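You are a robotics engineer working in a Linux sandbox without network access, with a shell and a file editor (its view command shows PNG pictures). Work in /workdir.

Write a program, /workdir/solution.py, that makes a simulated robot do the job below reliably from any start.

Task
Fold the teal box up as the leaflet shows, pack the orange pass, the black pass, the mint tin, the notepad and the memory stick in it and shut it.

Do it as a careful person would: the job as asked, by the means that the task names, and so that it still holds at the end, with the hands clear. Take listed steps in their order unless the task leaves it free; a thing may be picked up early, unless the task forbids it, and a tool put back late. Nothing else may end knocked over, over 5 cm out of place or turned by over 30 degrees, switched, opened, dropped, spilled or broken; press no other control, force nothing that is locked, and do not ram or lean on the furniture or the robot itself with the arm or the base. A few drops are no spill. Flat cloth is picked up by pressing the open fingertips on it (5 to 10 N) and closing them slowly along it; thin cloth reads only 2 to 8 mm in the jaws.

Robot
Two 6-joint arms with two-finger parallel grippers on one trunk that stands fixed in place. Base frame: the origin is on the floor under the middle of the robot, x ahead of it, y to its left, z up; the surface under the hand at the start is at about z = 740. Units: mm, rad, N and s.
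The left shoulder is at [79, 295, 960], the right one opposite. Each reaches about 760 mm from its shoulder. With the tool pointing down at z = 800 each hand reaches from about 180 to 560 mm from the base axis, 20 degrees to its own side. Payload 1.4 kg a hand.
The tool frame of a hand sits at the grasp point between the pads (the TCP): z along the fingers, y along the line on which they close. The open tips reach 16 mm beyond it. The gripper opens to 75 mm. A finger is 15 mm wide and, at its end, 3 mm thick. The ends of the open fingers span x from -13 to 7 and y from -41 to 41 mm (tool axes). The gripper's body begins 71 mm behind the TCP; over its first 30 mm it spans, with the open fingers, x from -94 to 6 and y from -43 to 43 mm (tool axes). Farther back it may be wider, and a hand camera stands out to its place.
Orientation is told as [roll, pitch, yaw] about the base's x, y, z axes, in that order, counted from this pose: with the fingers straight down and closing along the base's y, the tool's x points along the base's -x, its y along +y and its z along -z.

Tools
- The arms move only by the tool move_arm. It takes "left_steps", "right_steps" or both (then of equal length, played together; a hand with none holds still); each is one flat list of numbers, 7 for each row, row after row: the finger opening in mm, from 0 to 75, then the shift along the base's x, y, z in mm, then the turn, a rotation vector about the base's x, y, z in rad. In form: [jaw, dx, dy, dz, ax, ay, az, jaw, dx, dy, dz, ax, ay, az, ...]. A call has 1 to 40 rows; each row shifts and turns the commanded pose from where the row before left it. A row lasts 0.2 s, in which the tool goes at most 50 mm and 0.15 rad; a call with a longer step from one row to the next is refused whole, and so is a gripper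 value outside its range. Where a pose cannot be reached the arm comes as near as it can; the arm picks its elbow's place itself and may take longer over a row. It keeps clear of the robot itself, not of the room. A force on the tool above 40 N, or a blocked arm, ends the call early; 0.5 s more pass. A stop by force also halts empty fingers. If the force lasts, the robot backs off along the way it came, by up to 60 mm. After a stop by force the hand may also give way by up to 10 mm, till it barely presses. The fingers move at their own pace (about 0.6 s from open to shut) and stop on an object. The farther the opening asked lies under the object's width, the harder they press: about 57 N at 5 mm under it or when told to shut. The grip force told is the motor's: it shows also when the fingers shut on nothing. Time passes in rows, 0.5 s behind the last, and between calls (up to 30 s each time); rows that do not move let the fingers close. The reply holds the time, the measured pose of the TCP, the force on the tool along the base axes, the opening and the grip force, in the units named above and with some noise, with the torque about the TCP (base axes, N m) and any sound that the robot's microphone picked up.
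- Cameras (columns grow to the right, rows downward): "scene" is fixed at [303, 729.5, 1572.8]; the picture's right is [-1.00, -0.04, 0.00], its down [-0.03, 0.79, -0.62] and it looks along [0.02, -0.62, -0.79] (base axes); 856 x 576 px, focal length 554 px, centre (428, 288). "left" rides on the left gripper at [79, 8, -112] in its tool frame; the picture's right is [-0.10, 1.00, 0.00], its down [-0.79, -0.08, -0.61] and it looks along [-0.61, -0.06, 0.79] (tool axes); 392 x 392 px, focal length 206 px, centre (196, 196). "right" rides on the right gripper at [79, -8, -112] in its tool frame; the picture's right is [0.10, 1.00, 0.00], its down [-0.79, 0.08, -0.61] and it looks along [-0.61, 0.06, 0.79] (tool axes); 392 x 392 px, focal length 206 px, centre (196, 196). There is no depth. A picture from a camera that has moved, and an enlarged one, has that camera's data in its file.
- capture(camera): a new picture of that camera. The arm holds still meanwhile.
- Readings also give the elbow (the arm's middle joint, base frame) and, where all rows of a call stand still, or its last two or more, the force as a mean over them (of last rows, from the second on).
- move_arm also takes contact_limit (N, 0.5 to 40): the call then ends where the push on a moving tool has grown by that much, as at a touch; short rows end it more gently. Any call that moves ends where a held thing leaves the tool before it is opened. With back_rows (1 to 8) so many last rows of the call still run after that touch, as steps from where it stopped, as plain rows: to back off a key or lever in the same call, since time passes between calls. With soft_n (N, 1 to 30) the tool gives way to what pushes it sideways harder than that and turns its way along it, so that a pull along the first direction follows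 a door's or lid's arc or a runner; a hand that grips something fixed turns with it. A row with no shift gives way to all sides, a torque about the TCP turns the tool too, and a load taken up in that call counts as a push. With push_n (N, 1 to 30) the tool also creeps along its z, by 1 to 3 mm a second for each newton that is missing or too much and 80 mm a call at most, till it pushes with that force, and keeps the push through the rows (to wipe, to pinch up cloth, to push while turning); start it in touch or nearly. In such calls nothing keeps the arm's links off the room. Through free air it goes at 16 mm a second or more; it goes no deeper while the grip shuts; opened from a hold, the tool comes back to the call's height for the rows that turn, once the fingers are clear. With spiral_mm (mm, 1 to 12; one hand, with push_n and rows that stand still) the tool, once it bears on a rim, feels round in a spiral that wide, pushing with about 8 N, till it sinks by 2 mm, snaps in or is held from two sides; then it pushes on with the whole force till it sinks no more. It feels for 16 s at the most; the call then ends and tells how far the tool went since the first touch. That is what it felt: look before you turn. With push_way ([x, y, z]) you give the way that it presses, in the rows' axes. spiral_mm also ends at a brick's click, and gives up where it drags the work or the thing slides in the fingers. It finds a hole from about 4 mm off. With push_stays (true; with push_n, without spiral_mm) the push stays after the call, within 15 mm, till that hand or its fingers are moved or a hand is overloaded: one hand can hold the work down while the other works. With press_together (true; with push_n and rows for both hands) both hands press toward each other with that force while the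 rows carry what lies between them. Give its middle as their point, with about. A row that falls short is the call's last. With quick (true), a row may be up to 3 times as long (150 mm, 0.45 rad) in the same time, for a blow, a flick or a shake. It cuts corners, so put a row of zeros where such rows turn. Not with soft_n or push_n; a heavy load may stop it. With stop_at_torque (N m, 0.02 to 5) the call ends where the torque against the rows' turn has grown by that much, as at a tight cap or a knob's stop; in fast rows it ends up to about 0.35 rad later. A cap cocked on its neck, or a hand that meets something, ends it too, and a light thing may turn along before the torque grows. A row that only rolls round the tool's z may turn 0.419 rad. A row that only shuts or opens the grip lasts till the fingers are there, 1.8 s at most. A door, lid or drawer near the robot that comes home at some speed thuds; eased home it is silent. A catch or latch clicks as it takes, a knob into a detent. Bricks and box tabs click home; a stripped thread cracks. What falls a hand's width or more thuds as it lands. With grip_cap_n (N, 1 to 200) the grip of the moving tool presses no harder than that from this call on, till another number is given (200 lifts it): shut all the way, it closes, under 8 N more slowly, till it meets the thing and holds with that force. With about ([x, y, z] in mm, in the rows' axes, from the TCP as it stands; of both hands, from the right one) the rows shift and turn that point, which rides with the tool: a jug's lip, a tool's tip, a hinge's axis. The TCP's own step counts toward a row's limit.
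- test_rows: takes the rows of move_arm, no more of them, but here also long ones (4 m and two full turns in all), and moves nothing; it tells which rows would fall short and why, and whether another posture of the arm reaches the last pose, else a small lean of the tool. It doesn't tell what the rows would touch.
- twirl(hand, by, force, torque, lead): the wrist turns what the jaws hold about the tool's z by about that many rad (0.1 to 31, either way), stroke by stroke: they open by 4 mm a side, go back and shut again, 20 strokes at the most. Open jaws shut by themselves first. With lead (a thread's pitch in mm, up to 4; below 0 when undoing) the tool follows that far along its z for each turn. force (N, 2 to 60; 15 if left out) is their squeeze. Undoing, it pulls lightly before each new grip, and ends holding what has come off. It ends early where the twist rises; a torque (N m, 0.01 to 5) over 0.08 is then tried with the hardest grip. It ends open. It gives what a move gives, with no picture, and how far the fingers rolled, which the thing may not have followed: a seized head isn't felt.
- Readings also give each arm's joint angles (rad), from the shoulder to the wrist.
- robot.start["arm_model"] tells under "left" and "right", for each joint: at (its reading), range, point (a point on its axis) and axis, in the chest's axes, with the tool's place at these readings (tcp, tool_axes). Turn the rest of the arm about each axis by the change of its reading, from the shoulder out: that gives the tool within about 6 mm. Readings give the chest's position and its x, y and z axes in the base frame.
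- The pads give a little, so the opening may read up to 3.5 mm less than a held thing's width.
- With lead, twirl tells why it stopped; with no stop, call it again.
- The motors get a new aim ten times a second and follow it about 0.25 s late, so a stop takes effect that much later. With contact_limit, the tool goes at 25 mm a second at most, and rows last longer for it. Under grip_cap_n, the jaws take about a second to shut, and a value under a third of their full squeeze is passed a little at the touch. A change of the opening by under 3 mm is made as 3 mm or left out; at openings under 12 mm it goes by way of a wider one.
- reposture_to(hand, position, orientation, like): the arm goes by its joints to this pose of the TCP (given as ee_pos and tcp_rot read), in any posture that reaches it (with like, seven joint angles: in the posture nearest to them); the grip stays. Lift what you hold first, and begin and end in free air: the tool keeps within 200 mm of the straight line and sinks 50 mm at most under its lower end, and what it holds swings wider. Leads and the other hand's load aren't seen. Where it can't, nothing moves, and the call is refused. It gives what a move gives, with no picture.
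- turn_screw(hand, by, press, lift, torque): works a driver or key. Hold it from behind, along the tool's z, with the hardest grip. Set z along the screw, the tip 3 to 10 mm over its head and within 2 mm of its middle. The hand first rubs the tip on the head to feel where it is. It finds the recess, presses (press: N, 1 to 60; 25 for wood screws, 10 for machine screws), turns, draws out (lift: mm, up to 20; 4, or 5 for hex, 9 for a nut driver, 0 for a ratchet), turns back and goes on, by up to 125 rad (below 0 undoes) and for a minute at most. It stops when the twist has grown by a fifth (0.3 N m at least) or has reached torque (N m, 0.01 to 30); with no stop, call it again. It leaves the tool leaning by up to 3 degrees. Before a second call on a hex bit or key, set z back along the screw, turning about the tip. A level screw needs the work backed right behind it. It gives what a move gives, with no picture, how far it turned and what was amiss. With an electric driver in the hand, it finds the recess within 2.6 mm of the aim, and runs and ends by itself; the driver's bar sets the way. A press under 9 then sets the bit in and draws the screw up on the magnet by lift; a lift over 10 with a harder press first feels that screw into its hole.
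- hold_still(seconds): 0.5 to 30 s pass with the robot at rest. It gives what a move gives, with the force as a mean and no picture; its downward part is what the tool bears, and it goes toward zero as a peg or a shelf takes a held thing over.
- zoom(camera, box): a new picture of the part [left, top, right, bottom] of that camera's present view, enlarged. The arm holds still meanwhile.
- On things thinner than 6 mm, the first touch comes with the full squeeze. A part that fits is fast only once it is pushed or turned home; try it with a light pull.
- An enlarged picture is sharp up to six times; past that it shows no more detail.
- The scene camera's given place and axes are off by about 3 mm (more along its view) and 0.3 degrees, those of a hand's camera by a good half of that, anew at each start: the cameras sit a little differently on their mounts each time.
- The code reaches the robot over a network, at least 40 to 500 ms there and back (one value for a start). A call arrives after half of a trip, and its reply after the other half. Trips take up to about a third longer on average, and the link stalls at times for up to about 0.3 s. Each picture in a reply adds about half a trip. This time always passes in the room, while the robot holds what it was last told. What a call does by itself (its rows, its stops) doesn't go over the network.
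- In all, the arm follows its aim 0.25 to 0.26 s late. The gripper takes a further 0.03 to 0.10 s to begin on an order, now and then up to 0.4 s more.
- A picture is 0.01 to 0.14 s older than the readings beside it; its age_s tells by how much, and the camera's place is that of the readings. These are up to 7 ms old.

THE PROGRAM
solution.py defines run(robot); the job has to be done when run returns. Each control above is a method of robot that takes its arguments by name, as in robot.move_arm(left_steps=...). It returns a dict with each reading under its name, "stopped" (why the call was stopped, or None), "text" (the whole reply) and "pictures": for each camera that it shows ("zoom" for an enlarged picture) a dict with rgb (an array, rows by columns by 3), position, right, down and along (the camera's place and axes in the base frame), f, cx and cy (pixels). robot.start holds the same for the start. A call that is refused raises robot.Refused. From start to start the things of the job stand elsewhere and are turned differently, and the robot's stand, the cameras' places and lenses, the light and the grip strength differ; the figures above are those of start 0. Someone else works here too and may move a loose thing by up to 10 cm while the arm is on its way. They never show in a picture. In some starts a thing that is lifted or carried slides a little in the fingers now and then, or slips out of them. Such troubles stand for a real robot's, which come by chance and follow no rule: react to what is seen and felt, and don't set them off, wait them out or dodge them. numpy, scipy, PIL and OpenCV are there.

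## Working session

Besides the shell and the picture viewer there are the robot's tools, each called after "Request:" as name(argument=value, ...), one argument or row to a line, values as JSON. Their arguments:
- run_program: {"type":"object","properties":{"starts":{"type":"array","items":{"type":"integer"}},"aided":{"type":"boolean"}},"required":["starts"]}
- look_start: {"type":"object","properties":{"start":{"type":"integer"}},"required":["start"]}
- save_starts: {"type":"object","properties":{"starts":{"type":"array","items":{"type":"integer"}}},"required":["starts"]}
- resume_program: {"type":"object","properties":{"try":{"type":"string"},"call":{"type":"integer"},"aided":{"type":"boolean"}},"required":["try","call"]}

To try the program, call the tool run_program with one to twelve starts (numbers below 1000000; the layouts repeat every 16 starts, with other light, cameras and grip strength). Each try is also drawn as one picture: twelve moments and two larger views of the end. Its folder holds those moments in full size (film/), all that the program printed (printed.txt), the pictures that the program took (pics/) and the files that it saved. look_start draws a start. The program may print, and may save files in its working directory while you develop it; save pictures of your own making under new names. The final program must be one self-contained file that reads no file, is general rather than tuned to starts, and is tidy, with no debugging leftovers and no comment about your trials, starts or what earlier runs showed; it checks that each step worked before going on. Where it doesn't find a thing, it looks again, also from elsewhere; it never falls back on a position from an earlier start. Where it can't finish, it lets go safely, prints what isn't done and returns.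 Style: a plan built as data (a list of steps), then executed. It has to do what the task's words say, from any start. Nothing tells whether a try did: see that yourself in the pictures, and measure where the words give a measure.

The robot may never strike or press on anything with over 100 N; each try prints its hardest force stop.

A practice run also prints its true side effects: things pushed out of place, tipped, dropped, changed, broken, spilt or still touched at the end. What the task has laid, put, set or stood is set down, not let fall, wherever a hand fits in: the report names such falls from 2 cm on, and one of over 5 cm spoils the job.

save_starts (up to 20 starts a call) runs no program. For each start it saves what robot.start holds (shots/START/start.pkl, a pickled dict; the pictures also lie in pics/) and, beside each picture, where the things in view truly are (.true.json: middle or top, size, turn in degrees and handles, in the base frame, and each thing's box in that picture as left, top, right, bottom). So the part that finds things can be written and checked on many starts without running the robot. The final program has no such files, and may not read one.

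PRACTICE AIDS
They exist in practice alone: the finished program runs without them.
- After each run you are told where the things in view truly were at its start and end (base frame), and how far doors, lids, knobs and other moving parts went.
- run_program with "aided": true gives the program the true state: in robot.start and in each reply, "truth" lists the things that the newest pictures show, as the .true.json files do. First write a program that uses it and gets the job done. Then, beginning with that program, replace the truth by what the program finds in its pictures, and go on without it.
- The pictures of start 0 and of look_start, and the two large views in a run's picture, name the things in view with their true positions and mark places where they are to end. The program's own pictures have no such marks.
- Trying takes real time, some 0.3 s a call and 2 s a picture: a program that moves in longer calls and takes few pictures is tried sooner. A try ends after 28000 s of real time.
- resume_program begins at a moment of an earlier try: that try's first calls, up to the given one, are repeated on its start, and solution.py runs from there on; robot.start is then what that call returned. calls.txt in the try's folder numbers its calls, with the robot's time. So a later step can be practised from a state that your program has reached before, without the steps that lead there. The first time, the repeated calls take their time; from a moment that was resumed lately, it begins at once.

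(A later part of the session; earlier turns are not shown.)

```bash
cd /workdir/dev; ls -la; cat build.sh; wc -l geo.py arms.py box.py room.py moves.py eyes.py survey.py things.py look.py ways.py work.py
```

```text
total 252
drwxr-xr-x  2 agent agent  4096 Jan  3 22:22 .
drwxr-xr-x 13 agent agent  4096 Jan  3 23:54 ..
-rw-r--r--  1 agent agent 11114 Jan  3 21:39 arms.py
-rw-r--r--  1 agent agent  4377 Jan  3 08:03 box.py
-rw-r--r--  1 agent agent   185 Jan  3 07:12 build.sh
-rw-r--r--  1 agent agent   852 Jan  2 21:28 calls.py
-rw-r--r--  1 agent agent  2736 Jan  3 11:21 dry.py
-rw-r--r--  1 agent agent   305 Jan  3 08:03 ed.py
-rw-r--r--  1 agent agent   587 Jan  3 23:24 exp.py
-rw-r--r--  1 agent agent  2123 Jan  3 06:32 exp_070_tuck.py
-rw-r--r--  1 agent agent   568 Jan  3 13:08 exp_base.py
-rw-r--r--  1 agent agent 12402 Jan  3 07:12 eyes.py
-rw-r--r--  1 agent agent   417 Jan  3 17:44 fb.py
-rw-r--r--  1 agent agent  5751 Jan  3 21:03 geo.py
-rw-r--r--  1 agent agent  6033 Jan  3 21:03 harness.py
-rw-r--r--  1 agent agent  1498 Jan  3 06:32 lay.py
-rw-r--r--  1 agent agent    76 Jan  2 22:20 lg.sh
-rw-r--r--  1 agent agent  1006 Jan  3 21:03 load.py
-rw-r--r--  1 agent agent 10091 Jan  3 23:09 look.py
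-rw-r--r--  1 agent agent  1620 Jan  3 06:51 maps.py
-rw-r--r--  1 agent agent 11194 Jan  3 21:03 moves.py
-rw-r--r--  1 agent agent   762 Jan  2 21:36 pics.py
-rwxr-xr-x  1 agent agent    87 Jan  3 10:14 py
-rw-r--r--  1 agent agent   537 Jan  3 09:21 res.py
-rw-r--r--  1 agent agent  7138 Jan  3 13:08 room.py
-rw-r--r--  1 agent agent   253 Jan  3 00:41 setmain.py
-rw-r--r--  1 agent agent  1088 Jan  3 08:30 sm.py
-rw-r--r--  1 agent agent  5087 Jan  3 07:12 survey.py
-rw-r--r--  1 agent agent   644 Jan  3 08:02 t.py
-rw-r--r--  1 agent agent  4804 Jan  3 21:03 things.py
-rw-r--r--  1 agent agent  1312 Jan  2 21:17 tools.py
-rw-r--r--  1 agent agent   520 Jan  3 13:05 tr.py
-rw-r--r--  1 agent agent   368 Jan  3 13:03 tx.py
-rw-r--r--  1 agent agent  3307 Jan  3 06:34 vt.py
-rw-r--r--  1 agent agent   778 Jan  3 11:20 vw.py
-rw-r--r--  1 agent agent  9322 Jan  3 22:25 ways.py
-rw-r--r--  1 agent agent 39783 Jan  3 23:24 work.py
cd /workdir/dev; cat geo.py arms.py box.py room.py moves.py eyes.py survey.py things.py look.py ways.py work.py harness.py exp.py > ../solution.py; python3 -m py_compile ../solution.py
   180 geo.py
   227 arms.py
    92 box.py
   129 room.py
   202 moves.py
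   214 eyes.py
    93 survey.py
    76 things.py
   190 look.py
   174 ways.py
   713 work.py
  2290 total
```

```bash
cd /workdir/dev; cat geo.py arms.py box.py room.py
```

```text
import contextlib
import copy
import itertools
import re
from dataclasses import dataclass
from typing import NamedTuple

import numpy as np
import cv2
from numpy.lib.stride_tricks import sliding_window_view
from scipy.optimize import least_squares
from scipy.spatial.distance import cdist
from scipy.spatial.transform import Rotation

HANDS = ("left", "right")
TABLE = 740.0
CARD = 3.0
DOWN = np.diag([-1.0, 1.0, -1.0])
TIP = np.array([0, 0, 16.0])
UP = np.array([0, 0, 1.0])
FREE = np.zeros(3)


# ---------------------------------------------------------------- geometry

def vec(*a):
    return np.array(a, float)


def unit(a):
    return np.asarray(a, float) / np.maximum(np.linalg.norm(a, axis=-1, keepdims=True), 1e-9)


def dot(a, b):
    return (a * b).sum(-1)


def grid(*values):
    return list(itertools.product(*values))


def score_of(option):
    return option[0]


def rot(v):
    return cv2.Rodrigues(np.asarray(v, float).reshape(3, 1))[0]


def rotvec(r):
    return Rotation.from_matrix(r).as_rotvec()


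def pose(p=(0, 0, 0), r=None):
    t = np.eye(4)
    t[:3, 3] = p
    if r is not None:
        t[:3, :3] = r
    return t


def inv(t):
    return pose(-t[:3, :3].T @ t[:3, 3], t[:3, :3].T)


def put(t, p):
    return np.asarray(p, float) @ t[:3, :3].T + t[:3, 3]


def turn(point, axis, angle):
    r = rot(np.asarray(axis, float) * angle)
    return pose(point - r @ np.asarray(point, float), r)


def flat_pose(x, y, yaw):
    return pose((x, y, TABLE), rot((0, 0, yaw)))


def yaw_of(t):
    return np.arctan2(t[1, 0], t[0, 0])


def wrap(a):
    return (a + np.pi) % (2 * np.pi) - np.pi


def gap(a, b):
    """The shift and the turn that lead from pose a to pose b."""
    return np.r_[b[:3, 3] - a[:3, 3], rotvec(b[:3, :3] @ a[:3, :3].T)]


def distance(a, b, radius=150):
    """How far apart two poses are, for a thing of some radius."""
    return np.linalg.norm(gap(a, b) * (1, 1, 1, radius, radius, radius))


def moved(t, d):
    return pose(t[:3, 3] + d[:3], rot(d[3:]) @ t[:3, :3])


def reading(reply, hand):
    r = Rotation.from_euler("xyz", reply[hand + "_tcp_rot"]).as_matrix()
    return pose(reply[hand + "_ee_pos"], r @ DOWN)


class Chain:
    """The six joints of one arm."""

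    USED = [0, 1, 3, 4, 5, 6]

    def __init__(self, model):
        self.at = np.array(model["at"])[self.USED]
        self.range = np.array(model["range"])[self.USED]
        self.points = np.array(model["point"])[self.USED] + (0, 0, 960)
        self.axes = np.array([unit(model["axis"][j]) for j in self.USED])
        u, _, vt = np.linalg.svd(np.array(model["tool_axes"]).T)
        self.tool = pose(np.array(model["tcp"]) + (0, 0, 960), u @ vt)
        self.twists = [(turn(p, a, np.pi / 2) - turn(p, a, -np.pi / 2)) / 2 for p, a in zip(self.points, self.axes)]

    def forward(self, q):
        """The tool's pose, and each joint's point and axis."""
        t, points, axes = np.eye(4), [], []
        for p, a, twist, d in zip(self.points, self.axes, self.twists, np.moveaxis(q - self.at, -1, 0)[..., None, None]):
            t = t + t @ (np.sin(d) * twist + (1 - np.cos(d)) * (twist @ twist))
            points.append(t[..., :3, :3] @ p + t[..., :3, 3])
            axes.append(t[..., :3, :3] @ a)
        return t @ self.tool, np.stack(points, -2), np.stack(axes, -2)

    def solve(self, goal, q):
        """The joint angles for a pose, found from q on, and the miss in mm."""
        q = np.array(q, float)
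        for _ in range(40):
            t, points, axes = self.forward(q)
            miss = gap(t, goal) * (1, 1, 1, 200, 200, 200)
            if np.linalg.norm(miss) < 0.05:
                break
            jac = np.c_[np.cross(axes, t[:3, 3] - points), 200 * axes].T
            step = np.linalg.solve(jac.T @ jac + 25 * np.eye(6), jac.T @ miss)
            q = np.clip(q + step / max(1, np.abs(step).max() / 0.4), *self.range.T)
        return q, np.linalg.norm(miss)


# ---------------------------------------------------------------- pictures

class View:
    """A picture with the pose and the lens of its camera."""

    def __init__(self, picture):
        rgb = np.asarray(picture["rgb"])[..., :3].astype(np.float32)
        some = rgb[::4, ::4].reshape(-1, 3) + 1
        white = np.average(some, 0, some.min(1) ** 3 * (some.min(1) > 0.6 * some.max(1)) * (some.max(1) < 250) + 1e-3)
        self.rgb = rgb * (180 / white).astype(np.float32)
        u, _, vt = np.linalg.svd(np.c_[picture["right"], picture["down"], picture["along"]])
        self.pose = pose(picture["position"], u @ vt)
        self.f = picture["f"]
        self.centre = vec(picture["cx"], picture["cy"]) - 0.5
        r, g, b = cv2.split(self.rgb)
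        self.tint = (g + b) / 2 - r
        r, g, b = cv2.split(cv2.GaussianBlur(self.rgb, (0, 0), 0.8))
        self.teal = ((np.minimum(g, b) - r > 0.25 * g + 3) & (b > 0.8 * g) & (b < 1.35 * g)).astype(np.float32)
        self.red, self.warmth = r, r / (g + b + 12)
        self.hidden = np.zeros(r.shape, np.float32)

    def project(self, points, camera=None):
        p = put(inv(self.pose if camera is None else camera), points)
        return self.centre + self.f * p[..., :2] / np.maximum(p[..., 2:], 1.0)

    def inside(self, px, margin=1):
        h, w = self.tint.shape
        return (px > margin).all(-1) & (px[..., 0] < w - 1 - margin) & (px[..., 1] < h - 1 - margin)


def sample(image, px):
    px = np.clip(px, -10, 3000).astype(np.float32)
    shape = px.shape[:-1]
    if not px.size:
        return np.zeros(shape + image.shape[2:])
    px = px.reshape(-1, shape[-1] if len(shape) > 1 else 1, 2)
    out = cv2.remap(image.astype(np.float32, copy=False), px[..., 0], px[..., 1], cv2.INTER_LINEAR)
    return out.reshape(shape + image.shape[2:])

# ---------------------------------------------------------------- arms

class Arm:
    """One arm: what it was told, what it reads, and how it truly stands for a reading."""

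    MASSES = (1.2, 0.9, 0.45, 0.4, 0.6)
    STIFFNESS = vec(80, 80, 80, 15, 15, 15)
    FRICTION = np.radians([0.17, 0.42, 0.42, 0.27, 0.25, 0.28])
    SAG = np.radians([0, 0.07, 0.04, 0.43, 0.7, 0.05])
    PLAY_LOADED = np.radians([0, 0, 0, 0.12, 0.06, 0.06])
    PLAY_MOVED = np.radians([-0.12, -0.02, -0.02, -0.01, -0.05, -0.04])
    # joint zeros, shift and lean of the shoulder, shift and turn of the camera, more sag in joints 2 to 4
    USUAL = np.r_[np.zeros(10), -0.017, np.zeros(10)]
    SPREAD = np.r_[0.012, 0.015, 0.015, 0.05, 0.035, 0.04, 14, 9, 2.5, 0.003, 0.006, 0.004,
                   1.2, 1.5, 2.0, 0.002, 0.002, 0.002, 0.0004, 0.001, 0.002]

    def __init__(self, hand, start):
        self.hand = hand
        self.side = 1 if hand == "left" else -1
        self.chain = Chain(start["arm_model"][hand])
        self.errors = self.USUAL.copy()
        self.q = self.chain.at
        self.way = np.zeros(6)
        self.note(start)
        self.told, self.jaw = self.read, 75.0
        self.push, self.contact, self.aim = FREE, TIP, None
        self.goal = self.now()
        self.trim = np.zeros(6)

    def note(self, reply):
        q = np.array(reply[self.hand + "_joint angles"])[Chain.USED]
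        self.way = np.where(np.abs(q - self.q) > 0.006, np.sign(q - self.q), self.way)
        self.q, self.read = q, reading(reply, self.hand)
        self.width, self.squeeze = reply[self.hand + "_grip_width"], reply[self.hand + "_grip_force"]
        self.felt = vec(*reply[self.hand + "_contact_force"])

    def adrift(self):
        """Whether the robot has dropped the commanded pose, as it may do unannounced when something slips in the jaws."""
        off = gap(self.told, self.read)[:3]
        unfelt = self.felt @ off < 0.08 * off @ off and (2 * self.felt + self.push) @ self.push >= 0
        return unfelt and np.linalg.norm(off) > (45 if self.push.any() else 18)

    def load(self, q):
        """The torque of the arm's own weight on each joint."""
        t, p, axes = self.chain.forward(q)
        centres = np.array([*(p[1:4] + p[2:5]) / 2, p[5], put(t, (-40, 0, -90))])
        weights = np.outer(self.MASSES, (0, 0, -0.0098))
        return np.r_[0, [axes[j] @ np.cross(centres[j - 1:] - p[j], weights[j - 1:]).sum(0) for j in range(1, 6)]]

    def effort(self, q, push):
        """The torque that each joint needs for a push of the fingertips."""
        t, p, axes = self.chain.forward(q)
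        return dot(np.cross(axes, (t[..., :3, :3] @ self.contact + t[..., :3, 3])[..., None, :] - p), push[..., None, :]) / 1000

    def bent(self, q, load, way, errors):
        """The tool's true pose at these joint readings."""
        q = q + errors[:6] + (self.SAG + np.r_[0, errors[18:21], 0, 0]) * load
        q = q + self.PLAY_LOADED * np.tanh(load / 0.05) + self.PLAY_MOVED * way
        foot = self.chain.points[0]
        return pose(foot + errors[6:9], rot(errors[9:12])) @ pose(-foot) @ self.chain.forward(q)[0]

    def stance(self):
        """All that is needed to tell the present true pose under any errors."""
        return self.q, self.load(self.q) - self.effort(self.q, self.push), self.way, inv(self.chain.forward(self.q)[0]) @ self.read

    def now(self):
        q, load, way, rest = self.stance()
        return self.bent(q, load, way, self.errors) @ rest

    def camera(self, stance, mount, errors):
        q, load, way, rest = stance
        return self.bent(q, load, way, errors) @ rest @ pose(errors[12:15], rot(errors[15:18])) @ mount

    def order(self, goal, push, aim):
        """The pose to command for a true pose and a push. An aim is the joint angles meant and the way they last went."""
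        q, way = aim
        told = self.chain.forward(q)[0]
        for _ in range(3):
            told = moved(told, gap(self.bent(q, self.load(q) - self.effort(q, push), way, self.errors), goal))
            q, miss = self.chain.solve(told, q)
            if miss > 10:
                break
        way = np.clip(way + (q - aim[0]) / 0.002, -1, 1)
        if miss < 1:
            told = self.chain.forward(q + self.effort(q, push) / self.STIFFNESS + self.FRICTION * way)[0]
        return told, (q, way)

    def state(self):
        return self.told, self.goal, self.push, self.jaw

    def plan(self, points):
        """The states after each row of a move through these points."""
        states = [self.state()]
        self.aim = self.aim or (self.q, self.way)
        for point in points:
            _, last, before, jaw = states[-1]
            self.contact = point.contact if point.push.any() else self.contact
            jaw = jaw if point.jaw is None else float(np.clip(point.jaw, 0, 75))
            steps = between(last, point.pose, point.pace, 0.14, np.linalg.norm(point.push - before) / min(point.pace / 2, 4))
            for k, goal in enumerate(steps):
                push = before + (point.push - before) * (k + 1) / len(steps)
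                order, self.aim = self.order(moved(goal, self.trim), push, self.aim)
                states += [(step, goal, push, jaw) for step in between(states[-1][0], order, 48, 0.148)]
        return states[1:]


def between(a, b, mm, rad, least=1):
    """Evenly spaced poses after a, up to b."""
    d = gap(a, b)
    n = int(max(1, np.ceil(least), np.ceil(np.linalg.norm(d[:3]) / mm), np.ceil(np.linalg.norm(d[3:]) / rad)))
    return [moved(a, d * (k + 1) / n) for k in range(n)]


class Point(NamedTuple):
    """A pose of a hand, its push there, its pace toward it (mm a row), the box then, the way that matters, the jaws,
    and the point of the tool that pushes."""
    pose: np.ndarray
    push: np.ndarray = FREE
    pace: float = 15.0
    box: object = None
    way: np.ndarray = FREE
    jaw: float = None
    contact: np.ndarray = TIP

    def placed(self, move):
        return self._replace(pose=move @ self.pose, push=move[:3, :3] @ self.push, way=move[:3, :3] @ self.way)

    def clear(self, shift, pace=15.0):
        return self._replace(pose=pose(shift) @ self.pose, push=FREE, pace=pace)

    def hover(self, height=72.0):
        return self.clear(UP * max(TABLE + height - put(self.pose, TIP)[2], 10), 25.0)

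    def landing(self):
        return [self.clear(9 * UP), self.clear(FREE, 3), self]

    def lifting(self):
        return [self.clear(FREE, 8), self.clear(9 * UP)]


class Body:
    """Moves both arms through true poses and takes pictures."""

    def __init__(self, robot):
        self.robot = robot
        self.arm = {hand: Arm(hand, robot.start) for hand in HANDS}
        self.reply = robot.start
        self.heard = ""
        self.scene = np.eye(4)

    def move(self, paths, **options):
        """Takes each hand through its list of points. Returns why it was stopped, or None."""
        plans = {hand: self.arm[hand].plan(path) for hand, path in paths.items()}
        doubts = 1
        while any(plans.values()):
            count = min(max(map(len, plans.values())), 40)
            chunks = {hand: ([self.arm[hand].state()] + plan)[:count + 1] for hand, plan in plans.items()}
            chunks = {hand: (chunk + chunk[-1:] * count)[:count + 1] for hand, chunk in chunks.items()}
            before = {hand: [arm.state()] * (count + 1) for hand, arm in self.arm.items()}
            self.take(self.robot.move_arm(**options, **{
                hand + "_steps": [round(float(x), 5) for a, b in zip(chunk, chunk[1:]) for x in (b[3], *gap(a[0], b[0]))]
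                for hand, chunk in chunks.items()}))
            stopped, text = self.reply["stopped"], self.reply["text"]
            row = re.search(r"row (\d+)", stopped or "")
            row = int(row[1]) if row else count
            for hand, chunk in (before | chunks).items():
                short = re.search(hand + r" hand out of reach.*?row (\d+)", text)
                arm = self.arm[hand]
                arm.told, arm.goal, arm.push, arm.jaw = chunk[min(int(short[1]) - 1 if short else row, row, count)]
            adrift = doubts and not stopped and "out of reach" not in text and any(arm.adrift() for arm in self.arm.values())
            if adrift or "left the tool" in (stopped or ""):
                say("ADRIFT" if adrift else "LEFT", row, count)
                doubts = 0
                for hand, arm in self.arm.items():
                    wanted = arm.state()
                    self.anchor(hand)
                    plans[hand] = [(step, *wanted[1:]) for step in between(arm.told, wanted[0], 10, 0.1)] + plans.get(hand, [])[row:]
            elif stopped or "out of reach" in text:
                say("STOP", stopped, [l[:5]+l[l.find("can:")+4:] for l in text.split("\n") if "out of reach" in l])
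                for arm in self.arm.values() if stopped else ():
                    arm.told, arm.goal, arm.trim, arm.push, arm.aim = arm.read, arm.now(), np.zeros(6), FREE, None
                return stopped or "out of reach"
            else:
                plans = {hand: plan[count:] for hand, plan in plans.items()}
        return None

    def take(self, reply):
        self.reply = reply
        self.heard += " ".join(line for line in reply["text"].split("\n") if "sound" in line or "heard" in line)
        for arm in self.arm.values():
            arm.note(reply)

    def wait(self, seconds):
        self.take(self.robot.hold_still(seconds=seconds))

    def anchor(self, hand):
        """Makes sure of the commanded pose, by giving it outright."""
        arm = self.arm[hand]
        told = arm.read
        with contextlib.suppress(self.robot.Refused):
            self.take(self.robot.reposture_to(hand=hand, position=told[:3, 3].tolist(), like=self.reply[hand + "_joint angles"],
                                              orientation=Rotation.from_matrix(told[:3, :3] @ DOWN).as_euler("xyz").tolist()))
        arm.told, arm.goal, arm.push, arm.aim = told, arm.now(), FREE, None

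    def look(self, camera, box=None):
        """A picture with its camera's true pose."""
        reply = self.robot.capture(camera=camera) if box is None else self.robot.zoom(camera=camera, box=box)
        view = View(reply["pictures"][camera if box is None else "zoom"])
        if camera == "scene":
            view.pose = self.scene @ view.pose
        else:
            arm = self.arm[camera]
            view.stance, view.mount = arm.stance(), inv(arm.read) @ view.pose
            view.pose = arm.camera(view.stance, view.mount, arm.errors)
        return view


def tool(yaw, lean=0.0, toward=0.0):
    """The tool turned by yaw from straight down, its fingers then swung by lean toward a compass direction (degrees)."""
    yaw, lean, toward = np.radians([yaw, lean, toward])
    return rot(lean * vec(np.sin(toward), -np.cos(toward), 0)) @ rot((0, 0, yaw)) @ DOWN


def at(point, r, tip=(0, 0, 16)):
    """The tool's pose that puts a point of the tool at a point of the room."""
    return pose(np.asarray(point, float) - r @ np.asarray(tip, float), r)

# ---------------------------------------------------------------- the box

def _mirrored(half):
    return half + [(x, -y) for x, y in half[::-1]]


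_SIDE = _mirrored([(0, 88.3), (52.5, 88.3)])
_EAR = [(0, 23.8), (59.4, 23.8), (59.4, -14), (39.2, -23.8), (0, -23.8)]
_WING = [(0, 80), (10, 77.7), (19.5, 71.7), (27, 62.7), (36, 47.2), (44.2, 32.2), (44.2, -61.5), (0, -78.5)]
_flip = lambda outline: [(x, -y) for x, y in outline[::-1]]
# Each panel: its parent, the middle of its crease and its heading in the parent's axes, and its outline in its own
# axes (x away from the crease, z toward the inside of the box).
PANELS = {
    "floor": (None, (0, 0), 0, _mirrored([(-106.6, 91.6), (106.6, 91.6)])),
    "left side": ("floor", (-106.6, 0), 180, _SIDE),
    "right side": ("floor", (106.6, 0), 0, _SIDE),
    "left front ear": ("left side", (26.7, 88.3), 90, _EAR),
    "right front ear": ("right side", (26.7, -88.3), -90, _flip(_EAR)),
    "left back ear": ("left side", (26.7, -88.3), -90, _flip(_EAR)),
    "right back ear": ("right side", (26.7, 88.3), 90, _EAR),
    "front wall": ("floor", (0, -91.6), -90, _mirrored([(0, 108), (53.4, 108)])),
    "wall top": ("front wall", (53.4, 0), 0, _mirrored([(0, 103.5), (6.7, 103.5)])),
    "inner wall": ("wall top", (6.7, 0), 0, _mirrored([(0, 103.5), (50.3, 100.3)])),
    "back wall": ("floor", (0, 91.7), 90, _mirrored([(0, 108), (52.8, 108)])),
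    "lid": ("back wall", (52.8, 0), 0, _mirrored([(0, 102), (173.2, 102)])),
    "left lid wing": ("lid", (86.7, 102), 90, _WING),
    "right lid wing": ("lid", (86.7, -102), -90, _flip(_WING)),
    "lid flap": ("lid", (173.2, 0), 0, _mirrored([(0, 97.3), (43.8, 85.2)])),
}
NAMES = list(PANELS)
BOUNDS = np.array([[[*np.min(p[3], 0), -CARD / 2], [*np.max(p[3], 0), CARD / 2]] for p in PANELS.values()])
LENGTH = dict(zip(NAMES, BOUNDS[:, 1, 0]))
CORNERS = np.array([np.resize([(x, y, z) for x, y in panel[3] for z in (-1, 1)], (16, 3)) for panel in PANELS.values()])
HOME = flat_pose(0, 0, 0)
FRONT = ("front wall", "wall top", "inner wall")
LATCHED = dict.fromkeys(("front wall", "left side", "right side", "left front ear", "right front ear"), 89.5) | {"wall top": 80, "inner wall": 100}


class Box:
    """Where the box stands, and how far each crease is folded (degrees)."""

    def __init__(self, frame, angles=None):
        self.frame = frame
        self.angles = dict.fromkeys(NAMES, 0.0) | (angles or {})
        self.creases, self.poses = {}, {}
        for name, (parent, (x, y), heading, _) in PANELS.items():
            base = self.poses[parent] if parent else frame @ pose((0, 0, CARD / 2))
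            self.creases[name] = base @ pose((x, y, 0), rot((0, 0, np.radians(heading))))
            self.poses[name] = self.creases[name] @ pose(r=rot((0, -np.radians(self.angles[name]), 0)))
        self.stack = np.array(list(self.poses.values()))
        self.known = {}

    def folded(self, angles):
        angles = self.angles | angles
        key = tuple(angles.values())
            self.known[key] = Box(self.frame, angles)

    @property
    def latched(self):
        return self.angles["wall top"] + self.angles["inner wall"] > 175

    def local(self, points):
        """Each point in each panel's axes."""
        r = self.stack[:, :3, :3]
        return (points @ np.hstack(r)).reshape(*points.shape[:-1], -1, 3) - np.einsum("pj,pjk->pk", self.stack[:, :3, 3], r)

    def corners(self):
        return CORNERS @ np.swapaxes(self.stack[:, :3, :3], 1, 2) + self.stack[:, None, :3, 3]

    def distances(self, points):
        """From each point to each panel."""
        beyond = np.maximum(np.abs(self.local(points) - BOUNDS.mean(1)) - np.ptp(BOUNDS, axis=1) / 2, 0)
        return np.sqrt(np.einsum("...k,...k", beyond, beyond))


def rest_after(peak):
    """The angle to which a crease springs back."""
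    return np.interp(peak, (14, 130, 150, 170), (0, 69.5, 84, 92))


def moment(box, name, angle):
    """What it takes (N mm) to hold a crease at an angle."""
    low, high = BOUNDS[NAMES.index(name), :, 1]
    return 0.023 * (high - low) * (angle - max(box.angles[name], rest_after(angle)))


def sprung(box, loaded):
    """The box after a load is gone."""
    return box.folded({name: max(box.angles[name], rest_after(angle)) for name, angle in loaded.angles.items()})

# ---------------------------------------------------------------- keeping clear

SIZES = {"orange pass": (64, 94, 15), "black pass": (64, 94, 15), "mint tin": (61, 47, 19), "notepad": (51, 38, 18),
         "memory stick": (70, 30, 18), "leaflet": (6, 440, 320)}
FINGER_BALLS = np.array([(x, z, r) for z, r, xs in ((13, 2.5, (-3, 3)), (3, 3, (-11, -4, 3)), (-10, 5, (-23, -10, 2)),
                         (-25, 8, (-36, -18, 0)), (-42, 11, (-55, -30, -4)), (-55, 14, (-88, -62, -35, -7))) for x in xs])
HAND_BALLS = np.array([(x, y, -74, 17) for x in (-81, -43, -5) for y in (-52, -18, 18, 52)]
                      + [(-44.5, 0, z, 32) for z in (-105, -140, -175)] + [(-85, 0, -100, 14)]
                      + [(x, 0, -125, 9) for x in (0, 25, 50)] + [(84, 0, -122, 24)])
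FINGERS = 2 * len(FINGER_BALLS)
BALLS = np.array([(x, side * r, z) for side in (1, -1) for x, z, r in FINGER_BALLS] + list(HAND_BALLS[:, :3]))
OPENING = np.outer(np.sign(BALLS[:, 1]) * (np.arange(len(BALLS)) < FINGERS), (0, 0.5, 0))
RADII = np.r_[FINGER_BALLS[:, 2], FINGER_BALLS[:, 2], HAND_BALLS[:, 3], 46, 42, [36] * 5, 48]
AMPLE = np.where(RADII < 10, 6.0, 14.0)
OUTERMOST = FINGERS + np.array([0, 3, 8, 11, 12, 14, 19, 20, 21])
# The closed fingers' edges: x and half thickness at each z of the tool.
_Z = np.arange(16, -56, -2.0)
FINGER_EDGES = np.array([(x, side * np.interp(-z, (-16, 0, 15, 40, 55), (3, 6, 12, 22, 30)), z) for z in _Z for side in (-1, 1)
                         for x in (6.5, -np.interp(-z, (-16, 0, 20, 40, 55), (6, 18, 38, 60, 100)))])


def posture(arm, poses):
    """For true poses: the joint angles, how far they lie inside their ranges, and the elbow, wrist joint and wrist."""
    r = poses[..., :3, :3]
    wrist = poses[..., :3, 3] - r @ vec(44.1, 0, 166.3)
    d = wrist - vec(60, 300 * arm.side, 960) - arm.errors[6:9]
    bearing = np.arctan2(d[..., 1], d[..., 0])
    out = np.stack([np.cos(bearing), np.sin(bearing), 0 * bearing], -1)
    across = (np.cross((0, 0, 1), out)[..., None, :] @ r)[..., 0, :]
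    pitch = np.arctan2((out * r[..., 2]).sum(-1), r[..., 2, 2]) % (2 * np.pi)
    x, z = np.hypot(d[..., 0], d[..., 1]) - 20 - 74 * np.sin(pitch), d[..., 2] - 74 * np.cos(pitch)
    fold = (x ** 2 + z ** 2 - 264 ** 2 - 252.2 ** 2) / (2 * 264 * 252.2)
    bend = np.arccos(np.clip(fold, -1, 1))
    upper = np.arctan2(x, z) - np.arctan2(252.2 * np.sin(bend), 264 + 252.2 * np.cos(bend))
    q = np.stack([-arm.side * bearing, upper, bend + 0.24, pitch - upper - bend - 0.24,
                  np.pi / 2 + arm.side * np.arcsin(across[..., 2]), -arm.side * np.arctan2(across[..., 0], across[..., 1])], -1)
    low, high = arm.chain.range.T
    inside = np.minimum(q - arm.errors[:6] - low, high - q + arm.errors[:6]).min(-1)
    inside = np.minimum(inside, np.where(fold < 1, bend - 0.45, 0.55 - fold))
    along = lambda angle: out * np.sin(angle)[..., None] + vec(0, 0, 1) * np.cos(angle)[..., None]
    joint = wrist - 74 * along(pitch)
    return q, inside, (joint - 252.2 * along(upper + bend), joint, wrist, along(pitch + np.pi / 2))


def hand_balls(poses, jaws):
    """The middles of balls that fill the hand."""
    local = BALLS + np.asarray(jaws, float)[..., None, None] * OPENING
    return poses[..., None, :3, 3] + local @ np.swapaxes(poses[..., :3, :3], -1, -2)


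def balls(arm, poses, jaws):
    """The same for the hand and the forearm, and how far the joints lie inside their ranges."""
    _, inside, (elbow, joint, wrist, normal) = posture(arm, poses)
    links = [wrist - 45 * normal] + [joint + (elbow - joint) * k / 6 for k in range(7)]
    return np.concatenate([hand_balls(poses, jaws), np.stack(links, -2)], -2), inside


def ordered(arm, poses, pushes, jaws):
    """The balls where the controller takes the hand to be: it sees the command, which lies beyond a pushing hand."""
    q = posture(arm, poses)[0] - arm.errors[:6]
    return balls(arm, arm.chain.forward(q + arm.effort(q, pushes) / Arm.STIFFNESS)[0], jaws)


def apart(a, b, some=slice(None)):
    """For each pose of one hand's balls and each of the other's, the least gap between them."""
    radii = RADII[some]
    gaps = cdist(a[..., some, :].reshape(-1, 3), b[..., some, :].reshape(-1, 3))
    gaps = gaps.reshape(len(gaps) // len(radii), len(radii), -1, len(radii))
    return ((gaps - radii[:, None, None]).min(1) - radii).min(-1)


def off_stand(centres):
    """The gaps between a hand's balls and the robot's stand."""
    x, z = np.maximum(centres[..., 0] - 140, 0), np.maximum(centres[..., 2] - 880, 0)
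    return np.sqrt(x * x + z * z) - 18 - RADII[:centres.shape[-2]]


def off_block(points, frame, size):
    """The distances of points from a block that stands on a frame."""
    beyond = np.maximum(np.abs(put(inv(frame), points) - (0, 0, size[2] / 2)) - np.divide(size, 2), 0)
    return np.sqrt(dot(beyond, beyond))


def blocks(name):
    """The sizes of blocks that make up a thing."""
    return [(58, 94, 11.5), (68, 21, 17)] if "pass" in name else [SIZES[name]]


def footprint(name, frame):
    """Points all over a thing's underside."""
    return put(frame, np.array(grid(*[np.linspace(-0.5, 0.5, int(size / 25) + 2) for size in SIZES[name][:2]], [0])) * SIZES[name])


def box_room(centres, box, touched=()):
    """The room that the box leaves a hand: 1 is ample, below 0 they touch. Touched names what its fingers are meant to meet."""
    count = centres.shape[-2]
    gaps = box.distances(centres) - RADII[:count, None]
    gaps[..., :len(BALLS) if "palm" in touched else FINGERS, [name in touched for name in NAMES]] = np.inf
    return (gaps.min(-1) / AMPLE[:count]).min(-1)


class Room:
    """The box, the other things, those laid in it, and the least x and the span of y at which there is sure to be table."""

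    def __init__(self, box):
        self.box = box
        self.edge, self.span = 0.0, (0.0, 0.0)
        self.things, self.laid = {}, set()

    def safe(self, frame):
        """How far the box's weight bears behind the table's edge."""
        return min(frame[0, 3], put(frame, (0, 100, 0))[0]) - self.edge

    def in_the_way(self, boxes, margin=14):
        """The loose things that the box would come near in any of these states."""
        return [name for name, frame in self.things.items() if name != "leaflet" and frame[2, 3] == TABLE
                and min(box.distances(footprint(name, frame)).min() for box in boxes) < margin]

    def score(self, centres, inside, touched=()):
        """The room that all but the box leaves a hand."""
        x, y, z = np.moveaxis(centres, -1, 0)
        shoulder = np.sqrt((x - 60) ** 2 + (np.abs(y) - 300) ** 2 + np.maximum(np.abs(z - 950) - 50, 0) ** 2) - 55
        gaps = np.where(RADII < 6 * bool(touched), 99, z - TABLE)
        for name in self.things.keys() - set(touched):
            near = x > 480 if name == "leaflet" else z < TABLE + 65
            gaps[near] = np.minimum(gaps[near], off_block(centres[near], self.things[name], SIZES[name]))
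        room = np.minimum(np.minimum(off_stand(centres) / 25, (shoulder - RADII) / 45), (gaps - RADII) / AMPLE)
        return np.minimum(room.min(-1), inside / 0.3)
```

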